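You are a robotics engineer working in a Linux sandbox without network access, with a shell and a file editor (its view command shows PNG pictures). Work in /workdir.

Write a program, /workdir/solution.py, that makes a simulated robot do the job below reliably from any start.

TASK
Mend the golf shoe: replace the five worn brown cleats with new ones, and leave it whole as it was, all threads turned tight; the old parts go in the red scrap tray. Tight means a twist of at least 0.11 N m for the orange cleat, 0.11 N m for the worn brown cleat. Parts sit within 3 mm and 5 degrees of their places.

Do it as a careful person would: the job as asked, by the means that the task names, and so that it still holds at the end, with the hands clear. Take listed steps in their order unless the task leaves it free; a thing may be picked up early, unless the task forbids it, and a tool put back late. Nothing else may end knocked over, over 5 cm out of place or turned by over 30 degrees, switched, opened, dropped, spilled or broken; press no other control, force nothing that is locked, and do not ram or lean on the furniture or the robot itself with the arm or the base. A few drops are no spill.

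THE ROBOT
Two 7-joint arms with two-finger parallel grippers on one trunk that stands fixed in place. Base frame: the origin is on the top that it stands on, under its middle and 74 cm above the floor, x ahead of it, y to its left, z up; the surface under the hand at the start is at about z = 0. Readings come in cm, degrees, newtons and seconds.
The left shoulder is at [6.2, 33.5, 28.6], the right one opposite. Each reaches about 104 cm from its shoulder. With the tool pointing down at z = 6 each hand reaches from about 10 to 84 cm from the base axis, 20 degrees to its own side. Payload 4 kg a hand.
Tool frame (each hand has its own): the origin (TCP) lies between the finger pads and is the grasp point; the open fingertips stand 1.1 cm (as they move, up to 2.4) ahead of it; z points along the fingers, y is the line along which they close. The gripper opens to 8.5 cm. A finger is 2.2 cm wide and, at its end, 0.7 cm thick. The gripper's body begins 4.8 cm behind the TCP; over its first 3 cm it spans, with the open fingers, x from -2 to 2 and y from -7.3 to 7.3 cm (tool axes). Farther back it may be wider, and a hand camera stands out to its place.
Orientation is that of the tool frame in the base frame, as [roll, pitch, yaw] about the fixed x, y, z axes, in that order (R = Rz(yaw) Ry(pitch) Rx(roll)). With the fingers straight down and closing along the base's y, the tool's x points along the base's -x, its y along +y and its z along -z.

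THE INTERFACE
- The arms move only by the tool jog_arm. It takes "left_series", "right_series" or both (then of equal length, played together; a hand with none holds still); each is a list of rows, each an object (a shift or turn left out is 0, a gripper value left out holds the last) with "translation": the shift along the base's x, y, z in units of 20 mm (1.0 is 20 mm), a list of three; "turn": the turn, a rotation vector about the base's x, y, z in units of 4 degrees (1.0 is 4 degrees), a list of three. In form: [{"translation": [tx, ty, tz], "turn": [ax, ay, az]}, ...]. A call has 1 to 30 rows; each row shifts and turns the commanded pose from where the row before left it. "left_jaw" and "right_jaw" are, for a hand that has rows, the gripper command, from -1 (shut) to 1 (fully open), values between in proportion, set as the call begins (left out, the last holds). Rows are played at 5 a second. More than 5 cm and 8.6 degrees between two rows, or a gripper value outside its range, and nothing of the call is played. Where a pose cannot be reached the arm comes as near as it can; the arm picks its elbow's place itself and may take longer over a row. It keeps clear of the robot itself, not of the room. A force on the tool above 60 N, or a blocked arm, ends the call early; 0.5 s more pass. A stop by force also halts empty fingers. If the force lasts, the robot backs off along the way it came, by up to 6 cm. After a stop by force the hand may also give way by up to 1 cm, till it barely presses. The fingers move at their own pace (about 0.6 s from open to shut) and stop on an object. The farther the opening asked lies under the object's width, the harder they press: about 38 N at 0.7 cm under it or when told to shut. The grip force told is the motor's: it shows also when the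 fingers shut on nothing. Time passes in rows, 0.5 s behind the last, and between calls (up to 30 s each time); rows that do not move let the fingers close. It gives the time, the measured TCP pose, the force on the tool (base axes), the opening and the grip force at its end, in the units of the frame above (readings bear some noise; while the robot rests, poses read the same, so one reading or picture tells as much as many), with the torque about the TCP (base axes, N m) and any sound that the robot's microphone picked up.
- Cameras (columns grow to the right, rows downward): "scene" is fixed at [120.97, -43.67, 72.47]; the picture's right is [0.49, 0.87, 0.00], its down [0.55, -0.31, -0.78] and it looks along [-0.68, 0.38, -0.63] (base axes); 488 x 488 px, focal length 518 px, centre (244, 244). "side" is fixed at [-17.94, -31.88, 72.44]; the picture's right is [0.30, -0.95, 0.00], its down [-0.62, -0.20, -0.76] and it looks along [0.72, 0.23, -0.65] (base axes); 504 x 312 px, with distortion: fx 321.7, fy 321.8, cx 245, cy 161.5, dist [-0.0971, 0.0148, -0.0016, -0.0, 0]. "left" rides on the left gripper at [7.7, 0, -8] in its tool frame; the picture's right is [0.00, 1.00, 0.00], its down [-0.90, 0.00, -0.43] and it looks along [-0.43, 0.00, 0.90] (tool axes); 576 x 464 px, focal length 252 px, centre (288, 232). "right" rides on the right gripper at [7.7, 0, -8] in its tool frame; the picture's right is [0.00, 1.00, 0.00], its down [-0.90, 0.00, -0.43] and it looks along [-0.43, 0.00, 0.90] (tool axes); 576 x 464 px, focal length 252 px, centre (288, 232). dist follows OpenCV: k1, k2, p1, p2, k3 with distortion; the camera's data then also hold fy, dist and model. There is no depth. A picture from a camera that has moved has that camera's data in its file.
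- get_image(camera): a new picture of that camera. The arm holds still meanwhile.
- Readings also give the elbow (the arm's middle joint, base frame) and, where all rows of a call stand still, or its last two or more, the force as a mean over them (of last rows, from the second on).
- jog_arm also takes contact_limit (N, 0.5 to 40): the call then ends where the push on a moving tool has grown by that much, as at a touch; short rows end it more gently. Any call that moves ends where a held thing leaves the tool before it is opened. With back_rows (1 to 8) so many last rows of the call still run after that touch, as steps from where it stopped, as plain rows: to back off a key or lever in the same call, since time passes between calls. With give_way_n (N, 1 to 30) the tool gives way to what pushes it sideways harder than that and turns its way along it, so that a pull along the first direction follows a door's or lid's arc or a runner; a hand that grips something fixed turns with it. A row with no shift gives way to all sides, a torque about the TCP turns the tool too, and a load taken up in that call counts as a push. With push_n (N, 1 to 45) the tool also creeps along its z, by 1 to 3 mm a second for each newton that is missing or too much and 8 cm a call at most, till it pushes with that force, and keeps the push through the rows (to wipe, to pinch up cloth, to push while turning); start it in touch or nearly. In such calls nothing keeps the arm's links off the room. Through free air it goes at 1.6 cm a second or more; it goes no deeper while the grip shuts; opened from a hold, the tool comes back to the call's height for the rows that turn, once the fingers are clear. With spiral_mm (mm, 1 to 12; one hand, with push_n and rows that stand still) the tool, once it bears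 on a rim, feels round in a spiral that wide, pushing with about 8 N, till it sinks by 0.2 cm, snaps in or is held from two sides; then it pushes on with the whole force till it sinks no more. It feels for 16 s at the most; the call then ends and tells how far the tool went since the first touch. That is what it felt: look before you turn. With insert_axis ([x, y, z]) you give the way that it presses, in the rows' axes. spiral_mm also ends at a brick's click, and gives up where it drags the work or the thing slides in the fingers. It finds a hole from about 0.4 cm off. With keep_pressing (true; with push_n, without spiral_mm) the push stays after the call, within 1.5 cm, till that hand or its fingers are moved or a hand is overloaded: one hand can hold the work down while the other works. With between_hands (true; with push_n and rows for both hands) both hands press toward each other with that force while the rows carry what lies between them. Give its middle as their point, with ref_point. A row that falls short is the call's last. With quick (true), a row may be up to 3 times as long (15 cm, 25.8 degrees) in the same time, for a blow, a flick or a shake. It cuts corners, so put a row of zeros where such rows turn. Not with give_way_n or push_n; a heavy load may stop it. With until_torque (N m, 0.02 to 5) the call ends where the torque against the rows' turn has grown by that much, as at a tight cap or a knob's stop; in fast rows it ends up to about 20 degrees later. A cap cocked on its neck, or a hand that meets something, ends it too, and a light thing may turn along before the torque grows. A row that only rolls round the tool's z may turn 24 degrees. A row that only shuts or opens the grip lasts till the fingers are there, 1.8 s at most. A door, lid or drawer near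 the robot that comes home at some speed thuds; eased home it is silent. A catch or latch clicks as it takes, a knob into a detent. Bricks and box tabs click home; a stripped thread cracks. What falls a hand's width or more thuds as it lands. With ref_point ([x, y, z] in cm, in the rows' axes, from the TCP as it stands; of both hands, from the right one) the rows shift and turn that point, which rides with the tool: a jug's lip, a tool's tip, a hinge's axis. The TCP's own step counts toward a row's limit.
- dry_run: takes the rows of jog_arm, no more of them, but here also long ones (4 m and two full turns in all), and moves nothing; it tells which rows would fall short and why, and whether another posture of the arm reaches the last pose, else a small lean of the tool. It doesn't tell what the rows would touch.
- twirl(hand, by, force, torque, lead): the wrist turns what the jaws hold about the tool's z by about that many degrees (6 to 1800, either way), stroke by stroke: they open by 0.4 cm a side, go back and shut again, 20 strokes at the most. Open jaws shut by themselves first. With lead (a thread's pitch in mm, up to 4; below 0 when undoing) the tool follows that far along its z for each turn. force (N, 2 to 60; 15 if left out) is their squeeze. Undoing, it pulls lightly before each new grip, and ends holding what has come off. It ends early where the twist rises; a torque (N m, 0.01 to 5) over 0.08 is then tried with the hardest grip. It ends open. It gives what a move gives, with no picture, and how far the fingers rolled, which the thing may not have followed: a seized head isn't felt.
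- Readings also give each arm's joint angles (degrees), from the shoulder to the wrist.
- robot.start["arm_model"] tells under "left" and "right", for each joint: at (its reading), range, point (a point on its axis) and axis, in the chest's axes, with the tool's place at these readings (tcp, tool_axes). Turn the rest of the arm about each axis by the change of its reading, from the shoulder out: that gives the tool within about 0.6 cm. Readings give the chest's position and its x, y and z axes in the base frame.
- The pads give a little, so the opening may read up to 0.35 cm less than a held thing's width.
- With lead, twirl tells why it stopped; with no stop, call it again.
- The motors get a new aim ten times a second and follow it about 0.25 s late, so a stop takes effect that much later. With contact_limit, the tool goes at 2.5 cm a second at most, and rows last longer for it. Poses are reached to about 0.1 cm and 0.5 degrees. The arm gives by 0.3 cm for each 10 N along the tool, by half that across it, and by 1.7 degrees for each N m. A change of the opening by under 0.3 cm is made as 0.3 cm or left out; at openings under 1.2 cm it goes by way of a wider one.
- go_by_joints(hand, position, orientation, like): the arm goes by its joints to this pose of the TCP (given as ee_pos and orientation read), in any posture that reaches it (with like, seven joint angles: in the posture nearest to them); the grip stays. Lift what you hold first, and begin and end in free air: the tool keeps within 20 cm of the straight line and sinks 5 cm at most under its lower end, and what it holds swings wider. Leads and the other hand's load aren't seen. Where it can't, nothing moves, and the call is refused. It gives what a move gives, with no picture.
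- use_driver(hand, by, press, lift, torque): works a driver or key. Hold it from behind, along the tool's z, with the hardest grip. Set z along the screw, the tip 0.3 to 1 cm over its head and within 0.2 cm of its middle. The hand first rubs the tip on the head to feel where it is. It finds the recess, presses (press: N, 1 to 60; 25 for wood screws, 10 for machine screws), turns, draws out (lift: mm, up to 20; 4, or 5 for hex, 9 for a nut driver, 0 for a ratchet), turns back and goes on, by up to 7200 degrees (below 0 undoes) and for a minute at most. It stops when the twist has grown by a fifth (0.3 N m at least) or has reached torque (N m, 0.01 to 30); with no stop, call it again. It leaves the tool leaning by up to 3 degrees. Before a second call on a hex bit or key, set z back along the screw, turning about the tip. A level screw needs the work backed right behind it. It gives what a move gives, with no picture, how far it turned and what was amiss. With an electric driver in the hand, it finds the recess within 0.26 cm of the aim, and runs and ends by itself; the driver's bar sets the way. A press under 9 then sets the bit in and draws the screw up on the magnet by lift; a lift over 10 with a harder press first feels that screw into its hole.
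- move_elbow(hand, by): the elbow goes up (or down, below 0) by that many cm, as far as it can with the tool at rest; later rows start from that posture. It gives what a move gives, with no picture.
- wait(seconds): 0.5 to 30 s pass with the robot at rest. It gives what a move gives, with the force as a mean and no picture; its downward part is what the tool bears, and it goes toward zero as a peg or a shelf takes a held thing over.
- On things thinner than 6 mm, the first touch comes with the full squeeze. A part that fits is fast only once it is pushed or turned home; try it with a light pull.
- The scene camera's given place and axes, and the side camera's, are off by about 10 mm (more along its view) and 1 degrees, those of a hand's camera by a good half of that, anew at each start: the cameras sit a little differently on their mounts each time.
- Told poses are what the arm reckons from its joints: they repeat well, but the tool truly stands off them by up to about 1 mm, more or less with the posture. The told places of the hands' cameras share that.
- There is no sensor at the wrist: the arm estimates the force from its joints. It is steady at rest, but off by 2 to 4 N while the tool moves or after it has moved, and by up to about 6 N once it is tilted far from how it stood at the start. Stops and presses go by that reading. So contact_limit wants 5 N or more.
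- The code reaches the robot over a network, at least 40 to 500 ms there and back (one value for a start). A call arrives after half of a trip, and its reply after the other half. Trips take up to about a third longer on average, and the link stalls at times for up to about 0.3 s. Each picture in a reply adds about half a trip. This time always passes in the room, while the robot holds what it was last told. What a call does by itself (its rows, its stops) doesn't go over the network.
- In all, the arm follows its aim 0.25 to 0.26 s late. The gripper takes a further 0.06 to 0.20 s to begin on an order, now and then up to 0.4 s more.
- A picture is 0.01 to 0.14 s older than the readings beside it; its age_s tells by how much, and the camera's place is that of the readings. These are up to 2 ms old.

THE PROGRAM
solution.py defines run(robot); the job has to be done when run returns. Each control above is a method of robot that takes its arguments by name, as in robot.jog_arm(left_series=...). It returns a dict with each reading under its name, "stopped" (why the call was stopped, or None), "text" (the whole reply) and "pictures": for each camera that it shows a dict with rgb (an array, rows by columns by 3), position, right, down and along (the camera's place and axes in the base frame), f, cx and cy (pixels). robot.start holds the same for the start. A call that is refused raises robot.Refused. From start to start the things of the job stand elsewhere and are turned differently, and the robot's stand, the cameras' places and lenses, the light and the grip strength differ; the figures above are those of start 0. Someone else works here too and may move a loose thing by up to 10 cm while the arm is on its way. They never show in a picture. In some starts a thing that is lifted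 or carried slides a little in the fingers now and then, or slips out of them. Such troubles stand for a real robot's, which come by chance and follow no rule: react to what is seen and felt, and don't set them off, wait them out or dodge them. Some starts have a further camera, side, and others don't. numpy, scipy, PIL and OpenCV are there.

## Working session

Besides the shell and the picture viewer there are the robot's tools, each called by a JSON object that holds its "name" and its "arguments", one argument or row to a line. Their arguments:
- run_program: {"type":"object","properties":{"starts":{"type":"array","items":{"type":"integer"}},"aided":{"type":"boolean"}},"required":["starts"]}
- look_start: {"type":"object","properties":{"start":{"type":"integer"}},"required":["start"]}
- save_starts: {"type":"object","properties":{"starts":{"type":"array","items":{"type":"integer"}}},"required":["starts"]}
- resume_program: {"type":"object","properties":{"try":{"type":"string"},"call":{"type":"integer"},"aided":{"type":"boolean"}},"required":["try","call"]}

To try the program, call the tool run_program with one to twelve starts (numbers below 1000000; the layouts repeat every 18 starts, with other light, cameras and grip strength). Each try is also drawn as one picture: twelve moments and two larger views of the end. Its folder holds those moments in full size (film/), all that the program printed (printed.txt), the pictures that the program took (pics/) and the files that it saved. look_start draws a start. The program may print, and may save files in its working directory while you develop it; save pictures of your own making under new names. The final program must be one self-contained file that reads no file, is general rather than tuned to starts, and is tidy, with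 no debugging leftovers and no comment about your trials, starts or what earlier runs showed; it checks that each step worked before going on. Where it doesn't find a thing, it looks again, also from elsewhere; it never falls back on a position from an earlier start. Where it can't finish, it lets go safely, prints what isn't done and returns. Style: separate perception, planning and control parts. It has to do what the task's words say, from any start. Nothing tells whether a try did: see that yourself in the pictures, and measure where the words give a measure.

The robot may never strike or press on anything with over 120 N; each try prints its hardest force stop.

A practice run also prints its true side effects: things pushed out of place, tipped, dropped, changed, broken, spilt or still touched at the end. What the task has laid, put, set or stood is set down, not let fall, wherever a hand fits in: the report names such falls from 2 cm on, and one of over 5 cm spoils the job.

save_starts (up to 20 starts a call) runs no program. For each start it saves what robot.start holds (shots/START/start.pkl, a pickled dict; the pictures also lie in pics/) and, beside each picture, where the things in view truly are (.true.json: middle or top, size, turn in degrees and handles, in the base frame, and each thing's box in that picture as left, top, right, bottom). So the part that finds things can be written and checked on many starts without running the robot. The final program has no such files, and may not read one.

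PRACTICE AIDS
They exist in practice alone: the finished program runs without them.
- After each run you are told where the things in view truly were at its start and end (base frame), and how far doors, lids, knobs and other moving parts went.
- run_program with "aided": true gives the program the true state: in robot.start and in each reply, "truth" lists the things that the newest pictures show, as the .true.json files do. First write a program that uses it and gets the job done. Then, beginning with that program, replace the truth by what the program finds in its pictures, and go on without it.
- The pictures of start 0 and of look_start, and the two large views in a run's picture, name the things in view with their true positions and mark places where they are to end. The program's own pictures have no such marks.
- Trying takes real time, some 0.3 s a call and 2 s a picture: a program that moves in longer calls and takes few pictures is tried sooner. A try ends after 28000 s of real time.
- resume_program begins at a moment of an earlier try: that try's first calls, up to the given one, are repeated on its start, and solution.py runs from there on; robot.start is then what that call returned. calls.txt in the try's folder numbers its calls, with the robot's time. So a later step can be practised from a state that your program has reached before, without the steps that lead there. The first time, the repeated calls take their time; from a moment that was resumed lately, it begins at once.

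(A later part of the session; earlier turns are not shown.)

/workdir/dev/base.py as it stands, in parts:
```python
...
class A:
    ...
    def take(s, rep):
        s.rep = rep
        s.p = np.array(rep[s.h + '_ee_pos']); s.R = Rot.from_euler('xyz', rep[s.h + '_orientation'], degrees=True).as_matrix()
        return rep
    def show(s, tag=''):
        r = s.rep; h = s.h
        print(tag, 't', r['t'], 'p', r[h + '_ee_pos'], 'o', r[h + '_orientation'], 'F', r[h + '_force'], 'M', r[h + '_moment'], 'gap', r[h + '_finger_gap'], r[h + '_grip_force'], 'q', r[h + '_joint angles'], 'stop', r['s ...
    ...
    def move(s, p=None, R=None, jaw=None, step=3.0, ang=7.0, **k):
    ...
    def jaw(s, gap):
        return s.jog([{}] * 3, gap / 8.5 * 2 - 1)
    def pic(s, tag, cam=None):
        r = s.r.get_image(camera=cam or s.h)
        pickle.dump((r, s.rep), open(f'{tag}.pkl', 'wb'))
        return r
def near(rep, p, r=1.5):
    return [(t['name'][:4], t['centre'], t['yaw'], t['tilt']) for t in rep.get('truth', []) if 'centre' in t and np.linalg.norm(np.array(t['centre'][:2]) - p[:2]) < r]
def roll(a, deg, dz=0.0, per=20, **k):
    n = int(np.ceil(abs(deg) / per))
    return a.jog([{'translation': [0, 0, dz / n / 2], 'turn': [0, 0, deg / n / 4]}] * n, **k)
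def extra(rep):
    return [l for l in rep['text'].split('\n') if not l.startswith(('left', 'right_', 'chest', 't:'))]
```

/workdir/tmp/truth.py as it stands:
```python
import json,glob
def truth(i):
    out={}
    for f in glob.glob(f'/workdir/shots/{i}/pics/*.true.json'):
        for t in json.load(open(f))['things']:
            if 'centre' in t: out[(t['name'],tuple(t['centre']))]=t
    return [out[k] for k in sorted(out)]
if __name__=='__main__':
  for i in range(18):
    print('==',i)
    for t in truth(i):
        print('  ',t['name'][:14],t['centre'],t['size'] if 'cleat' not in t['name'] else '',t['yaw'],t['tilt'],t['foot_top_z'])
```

```bash
cd /workdir; d=$(ls -d runs/* | tail -1); echo $d; grep dry $d/printed.txt | cut -c1-900; cat > tmp/mp.py <<'E'
import pickle,cv2,numpy as np,sys
d=sys.argv[1]; sc=float(sys.argv[2]); ims=[]
for n in sys.argv[3:]:
    r,_=pickle.load(open(f'{d}/{n}.pkl','rb'))
    im=list(r['pictures'].values())[0]['rgb'][:,:,::-1].copy(); cv2.putText(im,n,(5,20),0,.7,(0,255,255),2); ims.append(im)
while len(ims)%3: ims.append(ims[0]*0)
cv2.imwrite('/workdir/tmp/a.png',cv2.resize(np.vstack([np.hstack(ims[i:i+3]) for i in range(0,len(ims),3)]),None,fx=sc,fy=sc,interpolation=cv2.INTER_AREA))
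E
python3 tmp/mp.py $d 0.9 g0 g1 g2 s0 s1 s3 f0 s4 p0
```

```text
runs/009_start14
dry [50, -20, 20] {'stopped': None, 'text': 'every row is in reach', 'every row is in reach': '', 'pictures': {}} 0.12239837646484375
dry [95, -5, 3] {'stopped': None, 'text': 'right hand would fall short: row 3, 4 (row 3: joint 4 at its end (1 is at the shoulder); short by 9.9 cm and 0.0 degrees; no clear posture reaches the last pose from here)', 'right hand would fall short': 'row 3, 4 (row 3: joint 4 at its end (1 is at the shoulder); short by 9.9 cm and 0.0 degrees; no clear posture reaches the last pose from here)', 'pictures': {}} 0.3012278079986572
dry [7.8, 4.6, 3] {'stopped': None, 'text': 'every row is in reach', 'every row is in reach': '', 'pictures': {}} 0.12338757514953613
dry [50, -20, 20] {'stopped': None, 'text': 'right hand would fall short: row 3, 4 (row 3: joint 6, 7 at its end (1 is at the shoulder); short by 2.0 cm and 18.0 degrees; another posture of the arm reaches the last pose)', 'right hand would fall short': 'row 3, 4 (row 3: joint 6, 7 at its end (1 is at the shoulder); short by 2.0 cm and 18.0 degrees; another posture of the arm reaches the last pose)', 'pictures': {}} 0.20442914962768555
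dry [7.8, 4.6, 3] {'stopped': None, 'text': 'every row is in reach', 'every row is in reach': '', 'pictures': {}} 0.12490415573120117
```

View /workdir/tmp/a.png

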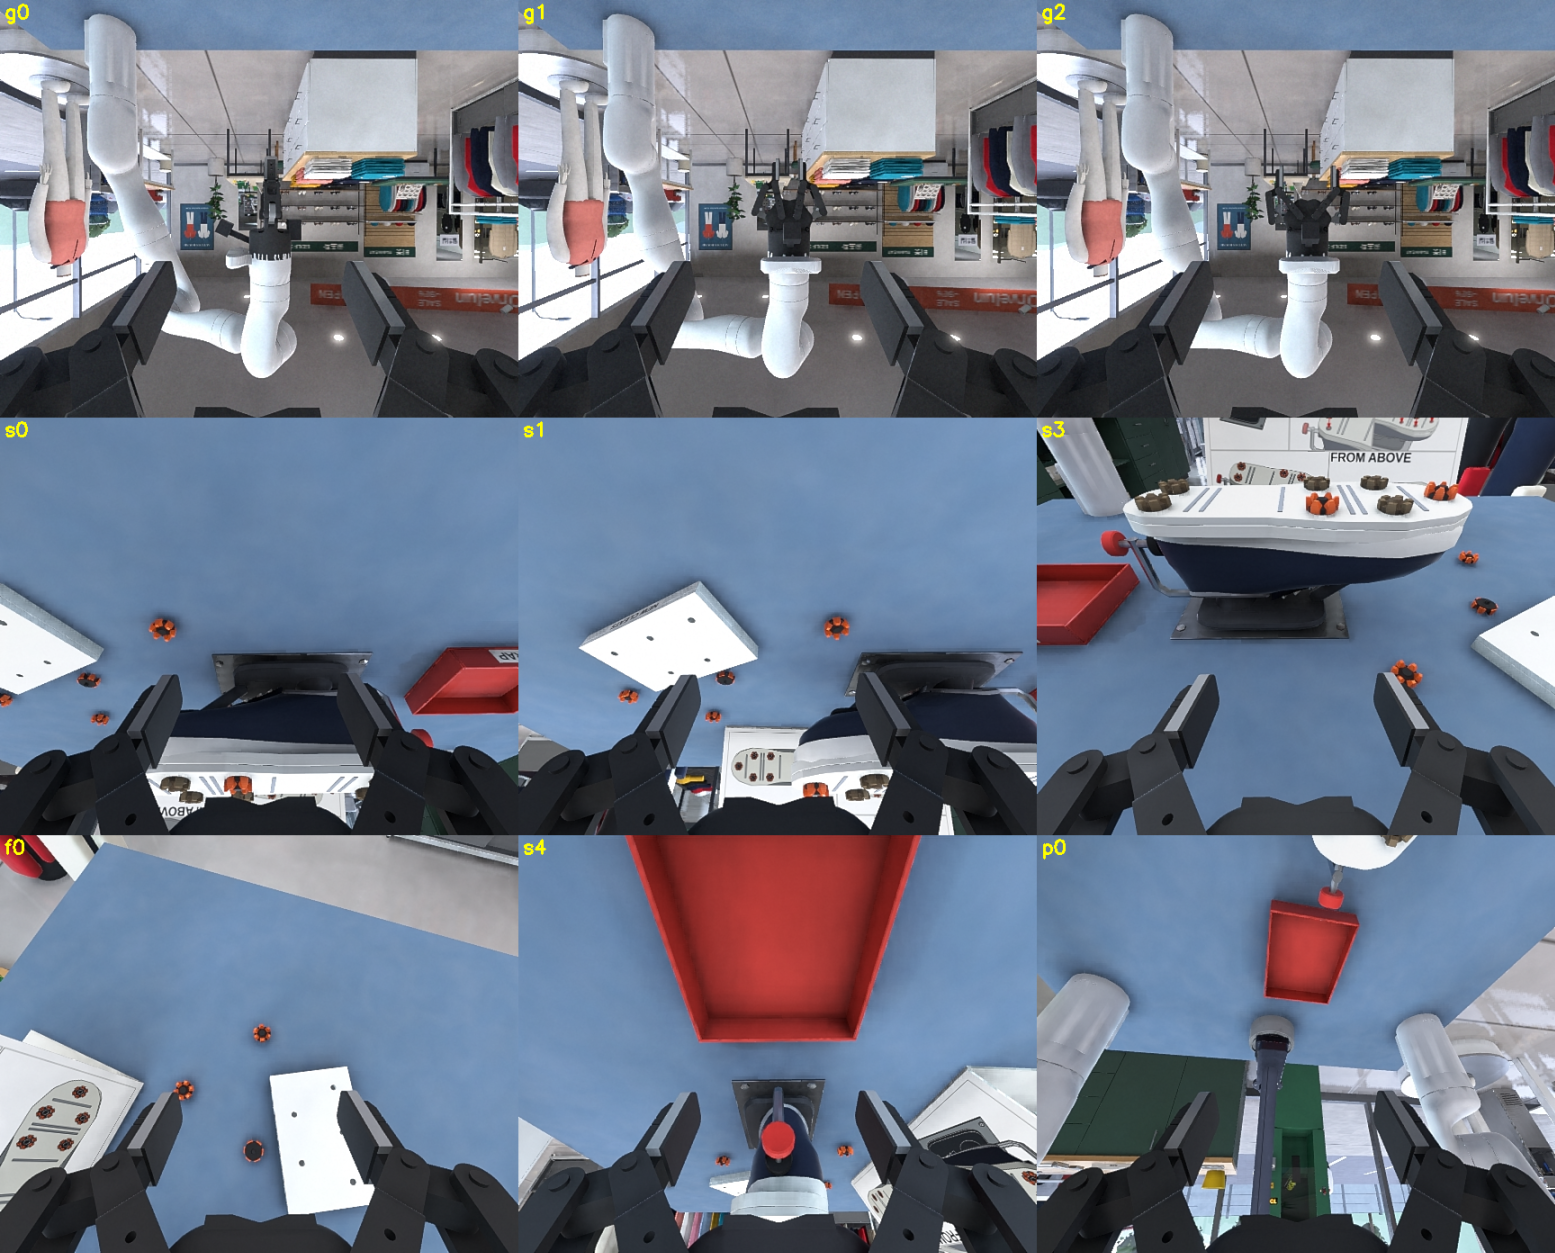

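```bash
cd /workdir; cat > tmp/rect.py <<'E'
import pickle,cv2,numpy as np
from scipy.spatial.transform import Rotation as Rot
def load(f):
    r,rep=pickle.load(open(f,'rb')); return list(r['pictures'].values())[0],rep
def proj(c,P):
    d=P-c['position']; z=d@c['along']
    return c['cx']+c['f']*(d@c['right'])/z, c['cy']+c['f']*(d@c['down'])/z
def rect(c,O,U,V,ur,vr,s=20,grid=2):
    u=np.arange(ur[0],ur[1],1/s); v=np.arange(vr[0],vr[1],1/s)
    P=np.array(O,float)+u[None,:,None]*np.array(U,float)+v[:,None,None]*np.array(V,float)
    x,y=proj(c,P); im=cv2.remap(c['rgb'][:,:,::-1].copy(),(x-.5).astype('f4'),(y-.5).astype('f4'),cv2.INTER_CUBIC)
    ov=im.copy()
    for a in range(int(np.ceil(ur[0]/grid))*grid,int(ur[1])+1,grid):
        k=int((a-ur[0])*s); cv2.line(ov,(k,0),(k,len(v)),(0,255,255),1); cv2.putText(im,str(a),(k+2,12),0,.4,(0,255,0)); cv2.putText(ov,str(a),(k+2,12),0,.4,(0,255,0))
    for a in range(int(np.ceil(vr[0]/grid))*grid,int(vr[1])+1,grid):
        k=int((a-vr[0])*s); cv2.line(ov,(0,k),(len(u),k),(0,255,255),1); cv2.putText(im,str(a),(2,k-2),0,.4,(0,255,0)); cv2.putText(ov,str(a),(2,k-2),0,.4,(0,255,0))
    return cv2.addWeighted(im,.7,ov,.3,0)
E
cd tmp; python3 - <<'E'
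from rect import *
d='/workdir/runs/009_start14/'
ims=[]
for n,ax in [('g0',0),('g1',1),('g2',1)]:
    c,rep=load(d+n+'.pkl'); p=np.array(rep['right_ee_pos']); R=Rot.from_euler('xyz',rep['right_orientation'],degrees=True).as_matrix()
    c['rgb']=(255*(c['rgb']/255.)**.6).astype('u1')
    ims.append(rect(c,p,R[:,ax],R[:,2],(-12,12),(-38,5),20))
cv2.imwrite('a.png',np.hstack(ims))
c,_=load(d+'s3.pkl'); a=rect(c,[0,-3.5,0],[1,0,0],[0,0,-1],(27,69),(-15,3),20)
b=rect(c,[0,0,0.3],[1,0,0],[0,-1,0],(27,69),(-2,14),20)
c,_=load('/workdir/runs/002_start0/over.pkl'); e=rect(c,[0,0,12.5],[1,0,0],[0,-1,0],(27,69),(-4,11),20)
cv2.imwrite('b.png',np.vstack([a,b,e]))
E
```

```text
(no output)
```

View /workdir/tmp/a.png

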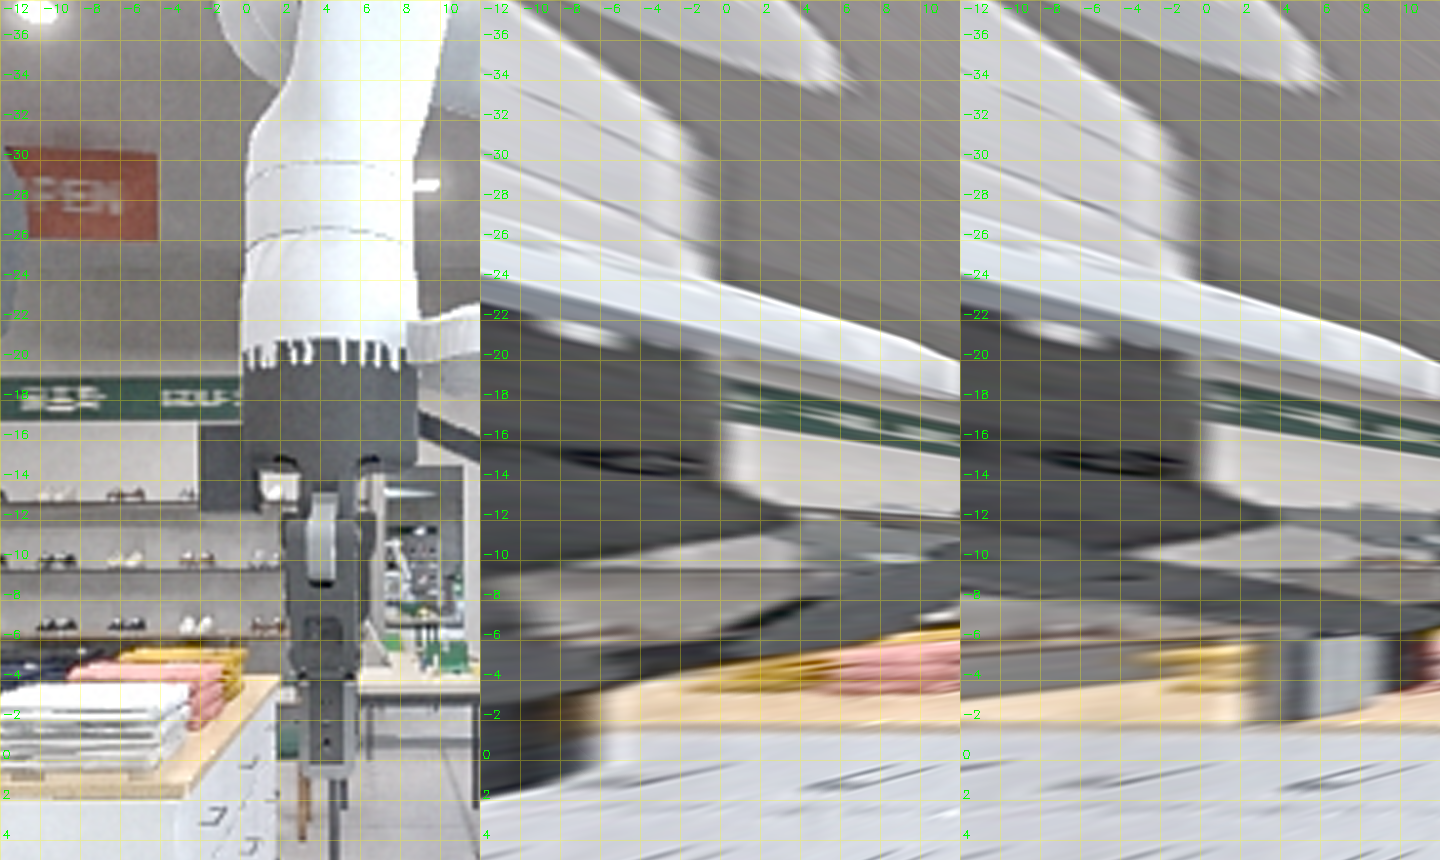

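View /workdir/tmp/b.png

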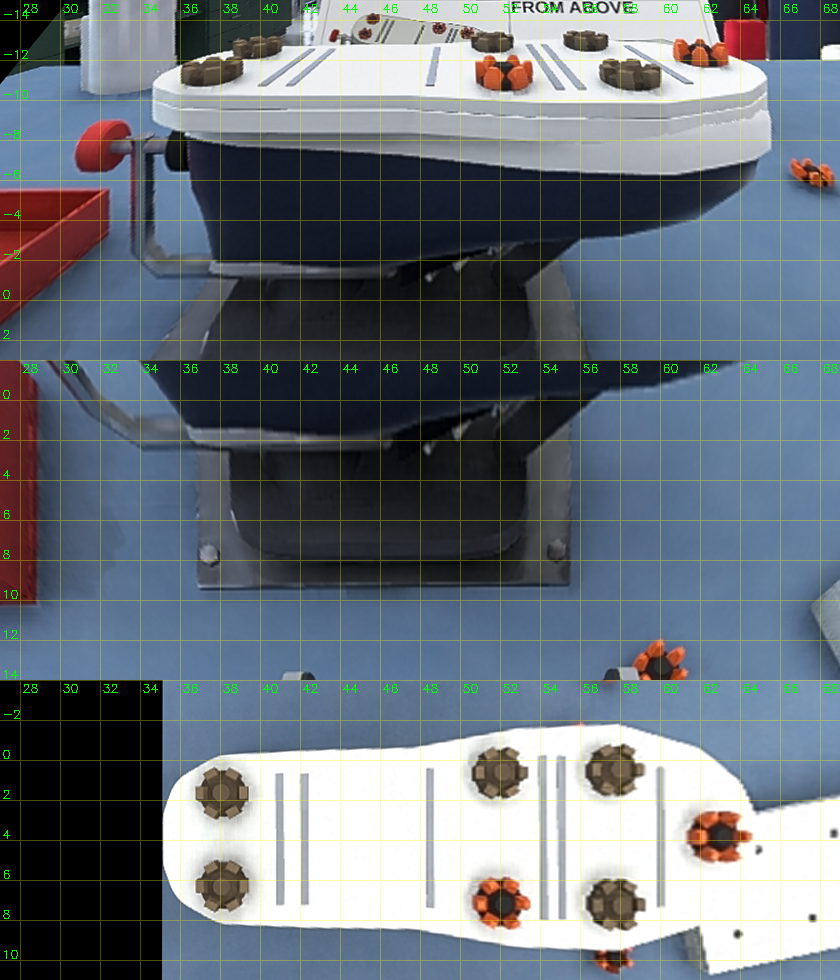

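```bash
cd /workdir/tmp; python3 - <<'E'
from rect import *
d='/workdir/runs/009_start14/'
ims=[]
def down(yaw): return Rot.from_euler('z',yaw,degrees=True).as_matrix()@np.diag([-1.,1,-1])
for n,ax,yaw in [('g0',0,0),('g1',1,-90),('g2',1,-90)]:
    c,rep=load(d+n+'.pkl'); p=np.array([42,-20,35.]); R=down(yaw)
    c['rgb']=(255*(c['rgb']/255.)**.6).astype('u1')
    ims.append(rect(c,p,R[:,ax],R[:,2],(-10,12),(-36,4),20))
cv2.imwrite('a.png',np.hstack(ims))
def crop(f,u,v,h,s):
    c,_=load(f); return cv2.resize(c['rgb'][v-h:v+h,u-h:u+h,::-1],(s,s),interpolation=cv2.INTER_CUBIC)
r='/workdir/runs/005_start0/'
ims=[crop(d+'s3.pkl',318,95,25,400),crop(d+'s3.pkl',448,80,25,400),crop(d+'s3.pkl',408,285,25,400),crop(d+'s3.pkl',497,210,25,400),
crop('/workdir/runs/002_start0/near3.pkl',280,162,45,400),crop('/workdir/runs/002_start0/near3.pkl',452,160,45,400),crop(r+'c4.pkl',280,280,45,400),crop(d+'f0.pkl',281,350,25,400)]
cv2.imwrite('b.png',np.vstack([np.hstack(ims[:4]),np.hstack(ims[4:])]))
E
```

```text
(no output)
```

View /workdir/tmp/a.png

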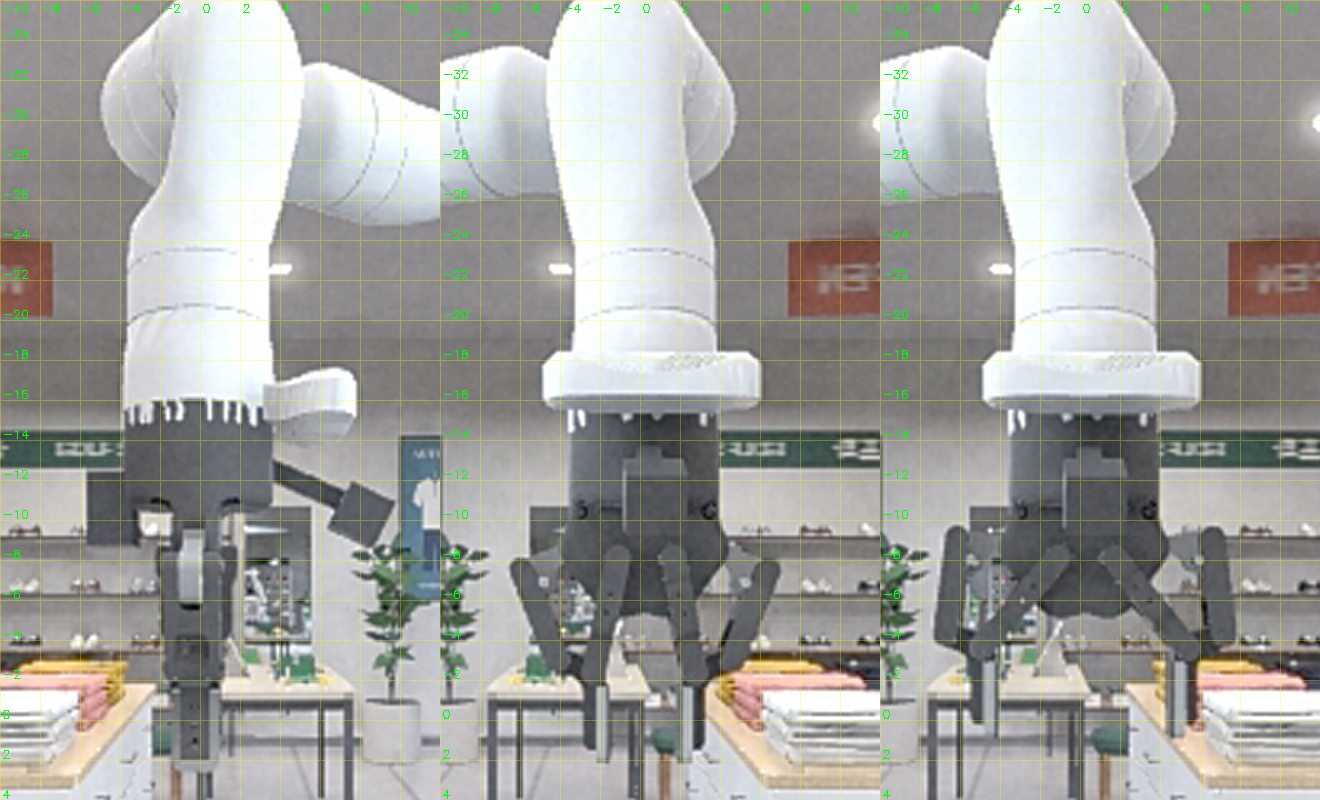

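View /workdir/tmp/b.png

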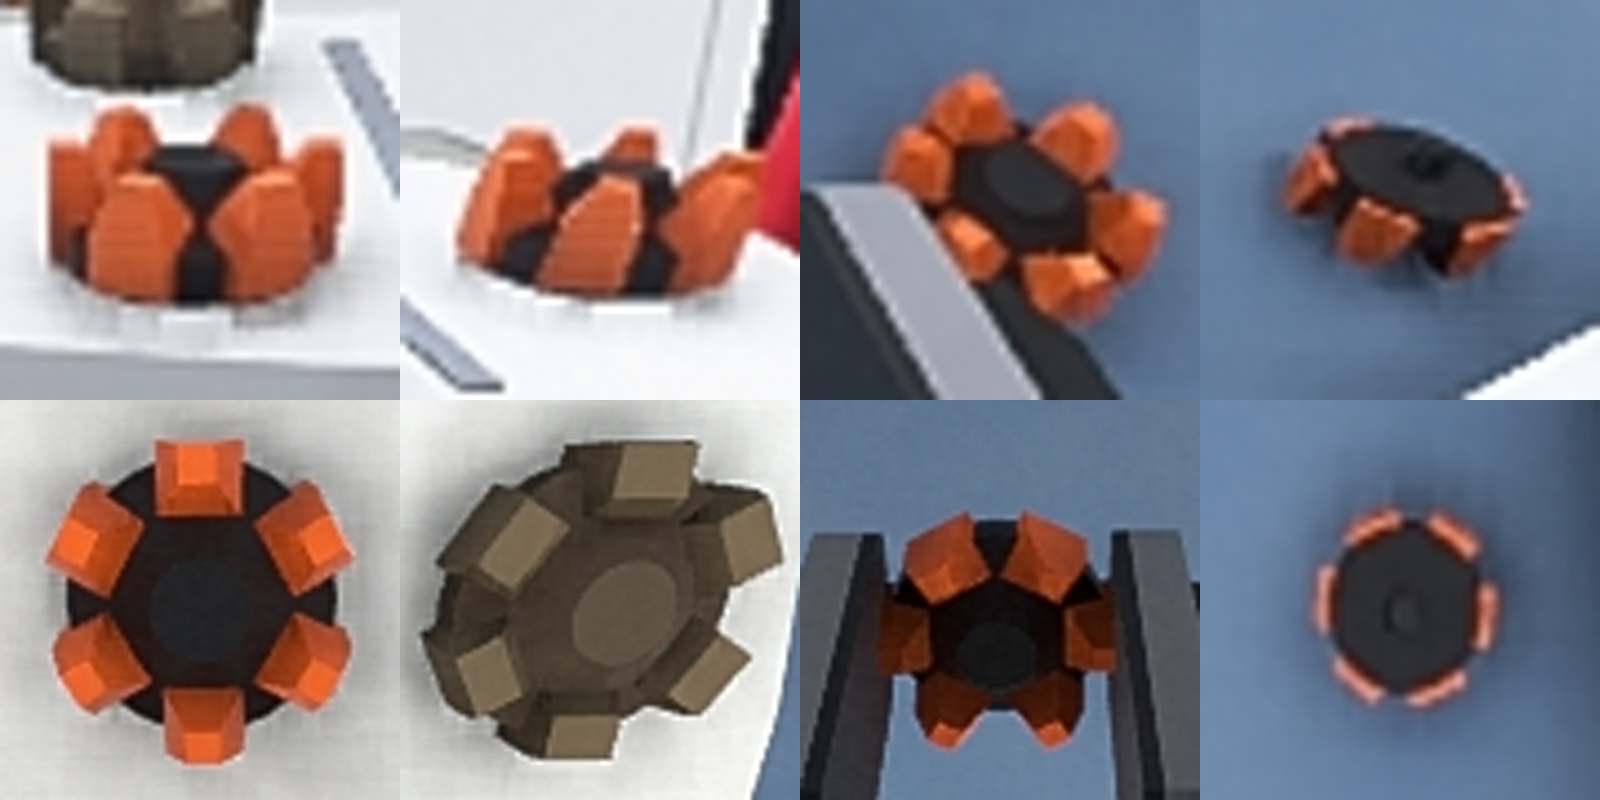

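```bash
cd /workdir
grep -n "wait" runs/008_start0/calls.txt | sed -n 8p; sed -n 158,166p runs/008_start0/calls.txt
cat > dev/e8.py <<'E'
def held(a, S, deg, per=1.0, gap=0):
    a.jaw(gap); m0 = a.rep['right_moment'][2]; g = (a.rep['right_finger_gap'], a.rep['right_grip_force'])
    roll(a, deg, deg / 900 * 0, per=max(per, abs(deg) / 30)); m1 = a.rep['right_moment'][2]
    a.take(a.r.wait(seconds=1)); m2 = a.rep['right_moment'][2]
    a.jaw(3.2); m3 = a.rep['right_moment'][2]
    print(deg, g, 'Mz', m0, m1, m2, m3, 'held %.2f' % (m2 - m3), near(a.pic('x'), S)[0][1:3], extra(a.rep)[1:], flush=True)
def run(robot):
    a = A(robot, 'right')
    S = np.array([57.5, -6.7, 0])
    for d in [-3, -3, -3, -3, -6, 3, 3, 5, 5, 5, 5, -10, -10, -10]:
        held(a, S, d)
    for g in [2.35, 2.25, 2.1, 1.9, 0]:
        held(a, S, -15, gap=g)
    held(a, S, 3)
    a.move(a.p + [0, 0, 4])
    S = np.array([52, -6.6, 0])
    a.move(S + [0, 0, 18], down(-90)); a.move(S + [0, 0, 14.98], down(-90), step=0.5)
    for d in [3, 3, 5, 5, 5, 10, -10, -10, -10, -5]:
        held(a, S, d)
    a.move(a.p + [0, 0, 4])
    S = np.array([52, -0.4, 0])
    a.move(S + [0, 0, 18], down(-90)); a.move(S + [0, 0, 14.98], down(-90), step=0.5)
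    a.take(robot.twirl(hand='right', by=-420, force=30, lead=-4.0)); a.show('twirl'); print(extra(a.rep)); print(near(a.pic(f'tw'), S))
E
cat dev/base.py dev/e8.py > solution.py
```

```text
158:158 237.9 s wait
158 237.9 s wait
159 238.0 s get_image
160 239.4 s jog_arm
161 239.4 s get_image
162 240.4 s jog_arm
163 244.9 s jog_arm
164 246.6 s jog_arm
165 248.0 s jog_arm
166 249.0 s jog_arm
```

{"name": "resume_program", "arguments": {
  "try": "008_start0",
  "call": 161,
  "aided": true
}}

```text
start 0: the program ran to its end; ended at 447 s after 158 calls; force stops 0; side effects: none; picture: runs/010_start0/film.png
truly, at the start (base frame, cm): orange cleat middle [86.0, -0.7, 1.1], turned 110.0 degrees; orange cleat middle [65.2, 9.1, 0.7], turned 150.0 degrees; orange cleat middle [52.0, -6.6, 12.7], turned 0.0 degrees; orange cleat middle [93.2, -4.5, 0.7], turned -134.0 degrees; orange cleat middle [65.2, -12.3, 0.7], turned 153.0 degrees; orange cleat middle [62.7, 3.4, 0.7], turned 147.0 degrees; orange cleat middle [62.4, -3.5, 12.7], turned 0.0 degrees; worn brown cleat middle [38.8, -5.7, 12.7], turned 0.0 degrees; worn brown cleat middle [38.8, -1.3, 12.7], turned 0.0 degrees; worn brown cleat middle [52.0, -0.4, 12.7], turned 0.0 degrees; worn brown cleat middle [57.5, -6.7, 12.7], turned 0.0 degrees; worn brown cleat middle [57.5, -0.3, 12.7], turned 0.0 degrees; red scrap tray top [20.0, -3.5, 0.4], turned 0.0 degrees; leaflet middle [57.1, 28.9, 13.3], turned 1.0 degrees; red scrap tray middle [20.0, -3.5, 1.5], turned 0.0 degrees
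truly, at the end (base frame, cm): orange cleat middle [86.0, -0.7, 1.1], turned 110.0 degrees; orange cleat middle [57.5, -6.7, 12.7], turned -145.0 degrees; orange cleat middle [52.0, -6.6, 12.7], turned 0.0 degrees; orange cleat middle [93.2, -4.5, 0.7], turned -134.0 degrees; orange cleat middle [66.1, -6.5, 0.7], turned 153.0 degrees; orange cleat middle [62.7, 3.4, 0.7], turned 147.0 degrees; orange cleat middle [62.4, -3.5, 12.7], turned 0.0 degrees; worn brown cleat middle [38.8, -5.7, 12.7], turned 0.0 degrees; worn brown cleat middle [38.8, -1.3, 12.7], turned 0.0 degrees; worn brown cleat middle [52.0, -0.4, 12.7], turned 0.0 degrees; worn brown cleat middle [22.2, -3.6, 1.1], turned -90.0 degrees; worn brown cleat middle [57.5, -0.3, 12.7], turned 0.0 degrees; red scrap tray top [20.0, -3.5, 0.4], turned 0.0 degrees; white cleat holder middle [78.4, -6.8, 0.9], turned 12.0 degrees; leaflet middle [57.1, 28.9, 13.3], turned 1.0 degrees; red scrap tray middle [20.0, -3.5, 1.5], turned 0.0 degrees
 ([57.5, -6.7, 12.7], -147.0) []
-6 (2.44, 37.6) Mz -0.09 0.35 -0.09 -0.19 held 0.10 ([57.5, -6.7, 12.7], -147.0) []
3 (2.44, 37.7) Mz -0.19 -0.42 -0.32 -0.26 held -0.06 ([57.5, -6.7, 12.7], -145.0) []
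3 (2.44, 38.4) Mz -0.26 -0.38 -0.38 -0.11 held -0.27 ([57.5, -6.7, 12.7], -142.0) []
5 (2.44, 37.8) Mz -0.12 -0.3 -0.3 -0.13 held -0.17 ([57.5, -6.7, 12.7], -137.0) []
5 (2.44, 37.9) Mz -0.16 -0.24 -0.22 -0.13 held -0.09 ([57.5, -6.7, 12.8], -133.0) []
5 (2.44, 38.1) Mz -0.09 -0.23 -0.2 -0.14 held -0.06 ([57.5, -6.7, 12.8], -128.0) []
5 (2.44, 38.3) Mz -0.11 -0.21 -0.2 -0.13 held -0.07 ([57.5, -6.7, 12.8], -123.0) []
-10 (2.44, 37.6) Mz -0.13 0.1 0.08 -0.04 held 0.12 ([57.5, -6.7, 12.8], -133.0) []
-10 (2.44, 38.0) Mz -0.01 0.08 0.07 -0.09 held 0.16 ([57.5, -6.7, 12.7], -143.0) []
-10 (2.44, 37.6) Mz -0.1 0.25 -0.14 -0.15 held 0.01 ([57.5, -6.7, 12.7], -147.0) []
-15 (2.44, 1.7) Mz -0.16 -0.21 -0.2 -0.22 held 0.02 ([57.5, -6.7, 12.7], -147.0) []
-15 (2.41, 36.0) Mz -0.21 0.14 -0.05 -0.07 held 0.02 ([57.5, -6.7, 12.7], -147.0) []
-15 (2.44, 17.5) Mz -0.08 0.23 0.1 -0.07 held 0.17 ([57.5, -6.7, 12.7], -147.0) []
-15 (2.41, 18.3) Mz -0.08 -0.06 -0.2 -0.24 held 0.04 ([57.5, -6.7, 12.7], -147.0) []
-15 (2.44, 37.3) Mz -0.25 0.41 0.2 -0.16 held 0.36 ([57.5, -6.7, 12.7], -147.0) []
3 (2.41, 37.3) Mz -0.14 -0.4 -0.38 -0.2 held -0.18 ([57.5, -6.7, 12.7], -145.0) []
3 (0.0, 30.7) Mz 0.03 -0.06 -0.07 -0.06 held -0.01 ([52.0, -6.6, 12.7], 0.0) []
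3 (0.0, 30.5) Mz -0.07 0.0 0.0 0.0 held 0.00 ([52.0, -6.6, 12.7], 0.0) []
5 (0.0, 30.6) Mz 0.0 -0.09 -0.09 -0.1 held 0.01 ([52.0, -6.6, 12.7], 0.0) []
5 (0.0, 30.5) Mz -0.1 -0.12 -0.13 -0.08 held -0.05 ([52.0, -6.6, 12.7], 0.0) []
5 (0.0, 30.3) Mz -0.07 -0.07 -0.07 -0.07 held 0.00 ([52.0, -6.6, 12.7], 0.0) []
10 (0.0, 29.9) Mz -0.06 -0.19 -0.19 -0.19 held 0.00 ([52.0, -6.6, 12.7], 0.0) []
-10 (0.0, 30.2) Mz -0.17 -0.05 -0.05 -0.06 held 0.01 ([52.0, -6.6, 12.7], 0.0) []
-10 (0.0, 30.7) Mz -0.05 -0.02 -0.01 -0.02 held 0.01 ([52.0, -6.6, 12.7], 0.0) []
-10 (0.0, 30.6) Mz -0.01 0.03 0.02 0.02 held 0.00 ([52.0, -6.6, 12.7], 0.0) []
-5 (0.0, 30.6) Mz 0.02 0.02 0.02 0.01 held 0.01 ([52.0, -6.6, 12.7], 0.0) []
twirl t 447.2 p [55.4, -6.61, 22.59] o [-179.9, 0.5, 172.5] F [-0.6, 0.1, 0.0] M [-0.36, -0.26, -0.12] gap 0.0 30.3 q [61.7, 62.8, 94.3, 70.0, -65.3, 102.1, -175.4] stop the jaws are shut, and hold nothing
['fingers rolled: 0.0', 'strokes: 0', 'stopped: the jaws are shut, and hold nothing']
[('worn', [52.0, -0.4, 12.7], 0.0, 0)]
```

```bash
cd /workdir; d=$(ls -d runs/* | tail -1); echo $d; cut -c1-200 $d/printed.txt | head -20
```

```text
runs/010_start0
-3 (2.35, 37.6) Mz -0.12 0.25 0.09 -0.14 held 0.23 ([57.5, -6.7, 12.7], -147.0) []
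-3 (2.41, 37.4) Mz -0.07 0.56 0.28 -0.13 held 0.41 ([57.5, -6.7, 12.7], -147.0) []
-3 (2.41, 37.8) Mz -0.06 0.34 0.3 -0.14 held 0.44 ([57.5, -6.7, 12.7], -147.0) []
-3 (2.44, 37.7) Mz -0.12 0.38 0.32 -0.1 held 0.42 ([57.5, -6.7, 12.7], -147.0) []
-6 (2.44, 37.6) Mz -0.09 0.35 -0.09 -0.19 held 0.10 ([57.5, -6.7, 12.7], -147.0) []
3 (2.44, 37.7) Mz -0.19 -0.42 -0.32 -0.26 held -0.06 ([57.5, -6.7, 12.7], -145.0) []
3 (2.44, 38.4) Mz -0.26 -0.38 -0.38 -0.11 held -0.27 ([57.5, -6.7, 12.7], -142.0) []
5 (2.44, 37.8) Mz -0.12 -0.3 -0.3 -0.13 held -0.17 ([57.5, -6.7, 12.7], -137.0) []
5 (2.44, 37.9) Mz -0.16 -0.24 -0.22 -0.13 held -0.09 ([57.5, -6.7, 12.8], -133.0) []
5 (2.44, 38.1) Mz -0.09 -0.23 -0.2 -0.14 held -0.06 ([57.5, -6.7, 12.8], -128.0) []
5 (2.44, 38.3) Mz -0.11 -0.21 -0.2 -0.13 held -0.07 ([57.5, -6.7, 12.8], -123.0) []
-10 (2.44, 37.6) Mz -0.13 0.1 0.08 -0.04 held 0.12 ([57.5, -6.7, 12.8], -133.0) []
-10 (2.44, 38.0) Mz -0.01 0.08 0.07 -0.09 held 0.16 ([57.5, -6.7, 12.7], -143.0) []
-10 (2.44, 37.6) Mz -0.1 0.25 -0.14 -0.15 held 0.01 ([57.5, -6.7, 12.7], -147.0) []
-15 (2.44, 1.7) Mz -0.16 -0.21 -0.2 -0.22 held 0.02 ([57.5, -6.7, 12.7], -147.0) []
-15 (2.41, 36.0) Mz -0.21 0.14 -0.05 -0.07 held 0.02 ([57.5, -6.7, 12.7], -147.0) []
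-15 (2.44, 17.5) Mz -0.08 0.23 0.1 -0.07 held 0.17 ([57.5, -6.7, 12.7], -147.0) []
-15 (2.41, 18.3) Mz -0.08 -0.06 -0.2 -0.24 held 0.04 ([57.5, -6.7, 12.7], -147.0) []
-15 (2.44, 37.3) Mz -0.25 0.41 0.2 -0.16 held 0.36 ([57.5, -6.7, 12.7], -147.0) []
3 (2.41, 37.3) Mz -0.14 -0.4 -0.38 -0.2 held -0.18 ([57.5, -6.7, 12.7], -145.0) []
```

```bash
cd /workdir
cd tmp; python3 - <<'E'
import pickle,numpy as np,cv2
from truth import truth
from rect import proj
np.set_printoptions(precision=2,suppress=True,linewidth=200)
for i in range(0,36,2):
    s=pickle.load(open(f'/workdir/shots/{i}/start.pkl','rb')); T=truth(i%18)
    br=np.array([t['centre'] for t in T if 'worn' in t['name']]); yaw=np.radians([t['yaw'] for t in T if 'worn' in t['name']][0])
    ax=np.array([np.cos(yaw),np.sin(yaw),0]); c0=br.mean(0)
    for cam in ['scene','left','right']:
        c=s['pictures'][cam]; im=c['rgb'].astype(float)+1
        l=np.log(im); m=(l[...,2]-l[...,0]>.27)&(im[...,1]>40)&(im[...,2]>im[...,1])
        tab=np.median(im[m],0)
        def at(P):
            u,v=proj(c,np.array(P)); 
            if 2<u<im.shape[1]-2 and 2<v<im.shape[0]-2: return im[int(v)-1:int(v)+2,int(u)-1:int(u)+2].mean((0,1))
            return np.zeros(3)
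        w=c0-ax*4.5; w[2]=12.5
        tr=[t['centre'] for t in T if 'tray' in t['name']]
        print(i,cam[0],'frac %.2f'%m.mean(),tab,(tab/tab[1])[[0,2]],'sole',at(w)/tab,'tray',at(tr[0])/tab if tr else '')
E
```

```text
0 s frac 0.44 [100. 124. 152.] [0.81 1.23] sole [2.38 1.95 1.58] tray [1.81 0.46 0.34]
0 l frac 0.00 [ 86.5  97.  113.5] [0.89 1.17] sole [2.96 2.64 2.14] tray [2.49 0.64 0.44]
0 r frac 0.38 [108. 134. 164.] [0.81 1.22] sole [2.37 1.91 1.56] tray [1.91 0.49 0.37]
2 s frac 0.44 [ 88. 113. 146.] [0.78 1.29] sole [2.49 2.04 1.63] tray [1.79 0.5  0.39]
2 l frac 0.29 [ 89. 111. 142.] [0.8  1.28] sole [2.53 2.06 1.65] tray [0. 0. 0.]
2 r frac 0.40 [ 88. 109. 142.] [0.81 1.3 ] sole [2.42 1.97 1.57] tray [0. 0. 0.]
4 s frac 0.41 [ 84.  96. 114.] [0.88 1.19] sole [2.55 2.07 1.67] tray 
4 l frac 0.30 [ 73.  91. 112.] [0.8  1.23] sole [2.65 2.17 1.71] tray 
4 r frac 0.40 [ 67.  84. 103.] [0.8  1.23] sole [0. 0. 0.] tray 
6 s frac 0.40 [106. 133. 164.] [0.8  1.23] sole [2.41 1.92 1.56] tray [1.64 0.42 0.32]
6 l frac 0.31 [106. 130. 156.] [0.82 1.2 ] sole [2.41 1.97 1.62] tray [1.71 0.44 0.33]
6 r frac 0.35 [ 90. 111. 132.] [0.81 1.19] sole [2.47 2.02 1.63] tray [0. 0. 0.]
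8 s frac 0.45 [ 74.  92. 120.] [0.8 1.3] sole [2.74 2.23 1.77] tray [1.71 0.52 0.41]
8 l frac 0.36 [ 73.  92. 118.] [0.79 1.28] sole [2.56 2.12 1.68] tray [1.67 0.46 0.34]
8 r frac 0.37 [ 72.  87. 108.] [0.83 1.24] sole [2.7  2.22 1.79] tray [0. 0. 0.]
10 s frac 0.35 [ 76.  98. 126.] [0.78 1.29] sole [2.95 2.37 1.87] tray [1.73 0.44 0.32]
10 l frac 0.40 [ 78. 105. 141.] [0.74 1.34] sole [0. 0. 0.] tray [0. 0. 0.]
10 r frac 0.39 [ 71.  93. 118.] [0.76 1.27] sole [2.99 2.4  1.9 ] tray [0. 0. 0.]
12 s frac 0.13 [ 89. 103. 119.] [0.86 1.16] sole [2.52 2.07 1.65] tray [1.75 0.53 0.4 ]
12 l frac 0.41 [ 88. 106. 128.] [0.83 1.21] sole [2.51 2.06 1.63] tray [1.92 0.52 0.38]
12 r frac 0.32 [ 81.  94. 111.] [0.86 1.18] sole [2.64 2.18 1.75] tray [1.78 0.54 0.41]
14 s frac 0.43 [ 98. 126. 161.] [0.78 1.28] sole [2.43 1.94 1.55] tray [1.78 0.46 0.35]
14 l frac 0.46 [100. 126. 159.] [0.79 1.26] sole [2.51 1.99 1.58] tray [1.76 0.46 0.33]
14 r frac 0.37 [100. 128. 162.] [0.78 1.27] sole [2.49 1.98 1.58] tray [0. 0. 0.]
16 s frac 0.47 [ 85. 105. 129.] [0.81 1.23] sole [2.66 2.15 1.74] tray [1.29 0.43 0.33]
16 l frac 0.35 [ 89. 116. 148.] [0.77 1.28] sole [2.6  2.11 1.68] tray [1.85 0.5  0.38]
16 r frac 0.37 [ 83. 107. 138.] [0.78 1.29] sole [2.6  2.12 1.7 ] tray [1.91 0.54 0.41]
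18 s frac 0.50 [ 97. 126. 156.] [0.77 1.24] sole [2.52 1.99 1.61] tray [1.77 0.47 0.37]
18 l frac 0.42 [118. 152. 185.] [0.78 1.22] sole [2.17 1.68 1.38] tray [0. 0. 0.]
18 r frac 0.40 [ 94. 118. 144.] [0.8  1.22] sole [2.43 1.92 1.56] tray [0. 0. 0.]
20 s frac 0.38 [ 91. 111. 132.] [0.82 1.19] sole [2.45 1.99 1.6 ] tray [1.84 0.48 0.36]
20 l frac 0.21 [ 86.  99. 117.] [0.87 1.18] sole [2.54 2.09 1.66] tray [0. 0. 0.]
20 r frac 0.35 [ 89. 111. 136.] [0.8  1.23] sole [2.49 2.02 1.62] tray [0. 0. 0.]
22 s frac 0.29 [ 76.  89. 102.] [0.85 1.15] sole [2.57 2.12 1.69] tray 
22 l frac 0.31 [ 84.  99. 115.] [0.85 1.16] sole [2.65 2.2  1.77] tray 
22 r frac 0.32 [ 81.  98. 118.] [0.83 1.2 ] sole [0. 0. 0.] tray 
24 s frac 0.41 [118. 137. 162.] [0.86 1.18] sole [1.77 1.52 1.28] tray [1.69 0.48 0.37]
24 l frac 0.32 [ 91. 110. 133.] [0.83 1.21] sole [2.59 2.1  1.67] tray [1.79 0.48 0.36]
24 r frac 0.31 [ 95. 116. 141.] [0.82 1.22] sole [2.56 2.08 1.65] tray [1.85 0.51 0.37]
26 s frac 0.36 [ 77.  89. 105.] [0.87 1.18] sole [2.15 1.79 1.44] tray [1.54 0.52 0.4 ]
26 l frac 0.33 [ 72.  84. 102.] [0.86 1.21] sole [2.73 2.27 1.81] tray [0. 0. 0.]
26 r frac 0.37 [ 71.  85. 106.] [0.84 1.25] sole [2.51 2.07 1.65] tray [0. 0. 0.]
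28 s frac 0.27 [ 76.  91. 113.] [0.84 1.24] sole [2.82 2.31 1.84] tray [1.91 1.52 1.23]
28 l frac 0.31 [ 88. 112. 140.] [0.79 1.25] sole [2.48 2.   1.57] tray [1.82 0.48 0.34]
28 r frac 0.40 [ 82.  99. 120.] [0.83 1.21] sole [2.78 2.3  1.86] tray [0. 0. 0.]
30 s frac 0.43 [ 90. 112. 136.] [0.8  1.21] sole [2.57 2.09 1.67] tray [1.79 0.53 0.43]
30 l frac 0.43 [ 90. 111. 133.] [0.81 1.2 ] sole [2.65 2.17 1.71] tray [1.81 0.48 0.34]
30 r frac 0.38 [ 99. 122. 150.] [0.81 1.23] sole [2.58 2.1  1.71] tray [1.83 0.5  0.37]
32 s frac 0.42 [ 69.  86. 104.] [0.8  1.21] sole [1.94 1.62 1.34] tray [1.43 0.44 0.34]
32 l frac 0.39 [ 69.  87. 104.] [0.79 1.2 ] sole [2.57 2.1  1.68] tray [1.87 0.5  0.38]
32 r frac 0.38 [ 67.  88. 110.] [0.76 1.25] sole [2.7  2.2  1.76] tray [1.82 0.53 0.41]
34 s frac 0.47 [ 74.  88. 109.] [0.84 1.24] sole [2.72 2.24 1.79] tray [1.59 0.56 0.45]
34 l frac 0.33 [ 76.  89. 109.] [0.85 1.22] sole [2.54 2.1  1.68] tray [1.91 0.52 0.39]
34 r frac 0.37 [ 74.  93. 117.] [0.8  1.26] sole [2.59 2.16 1.75] tray [0. 0. 0.]
```

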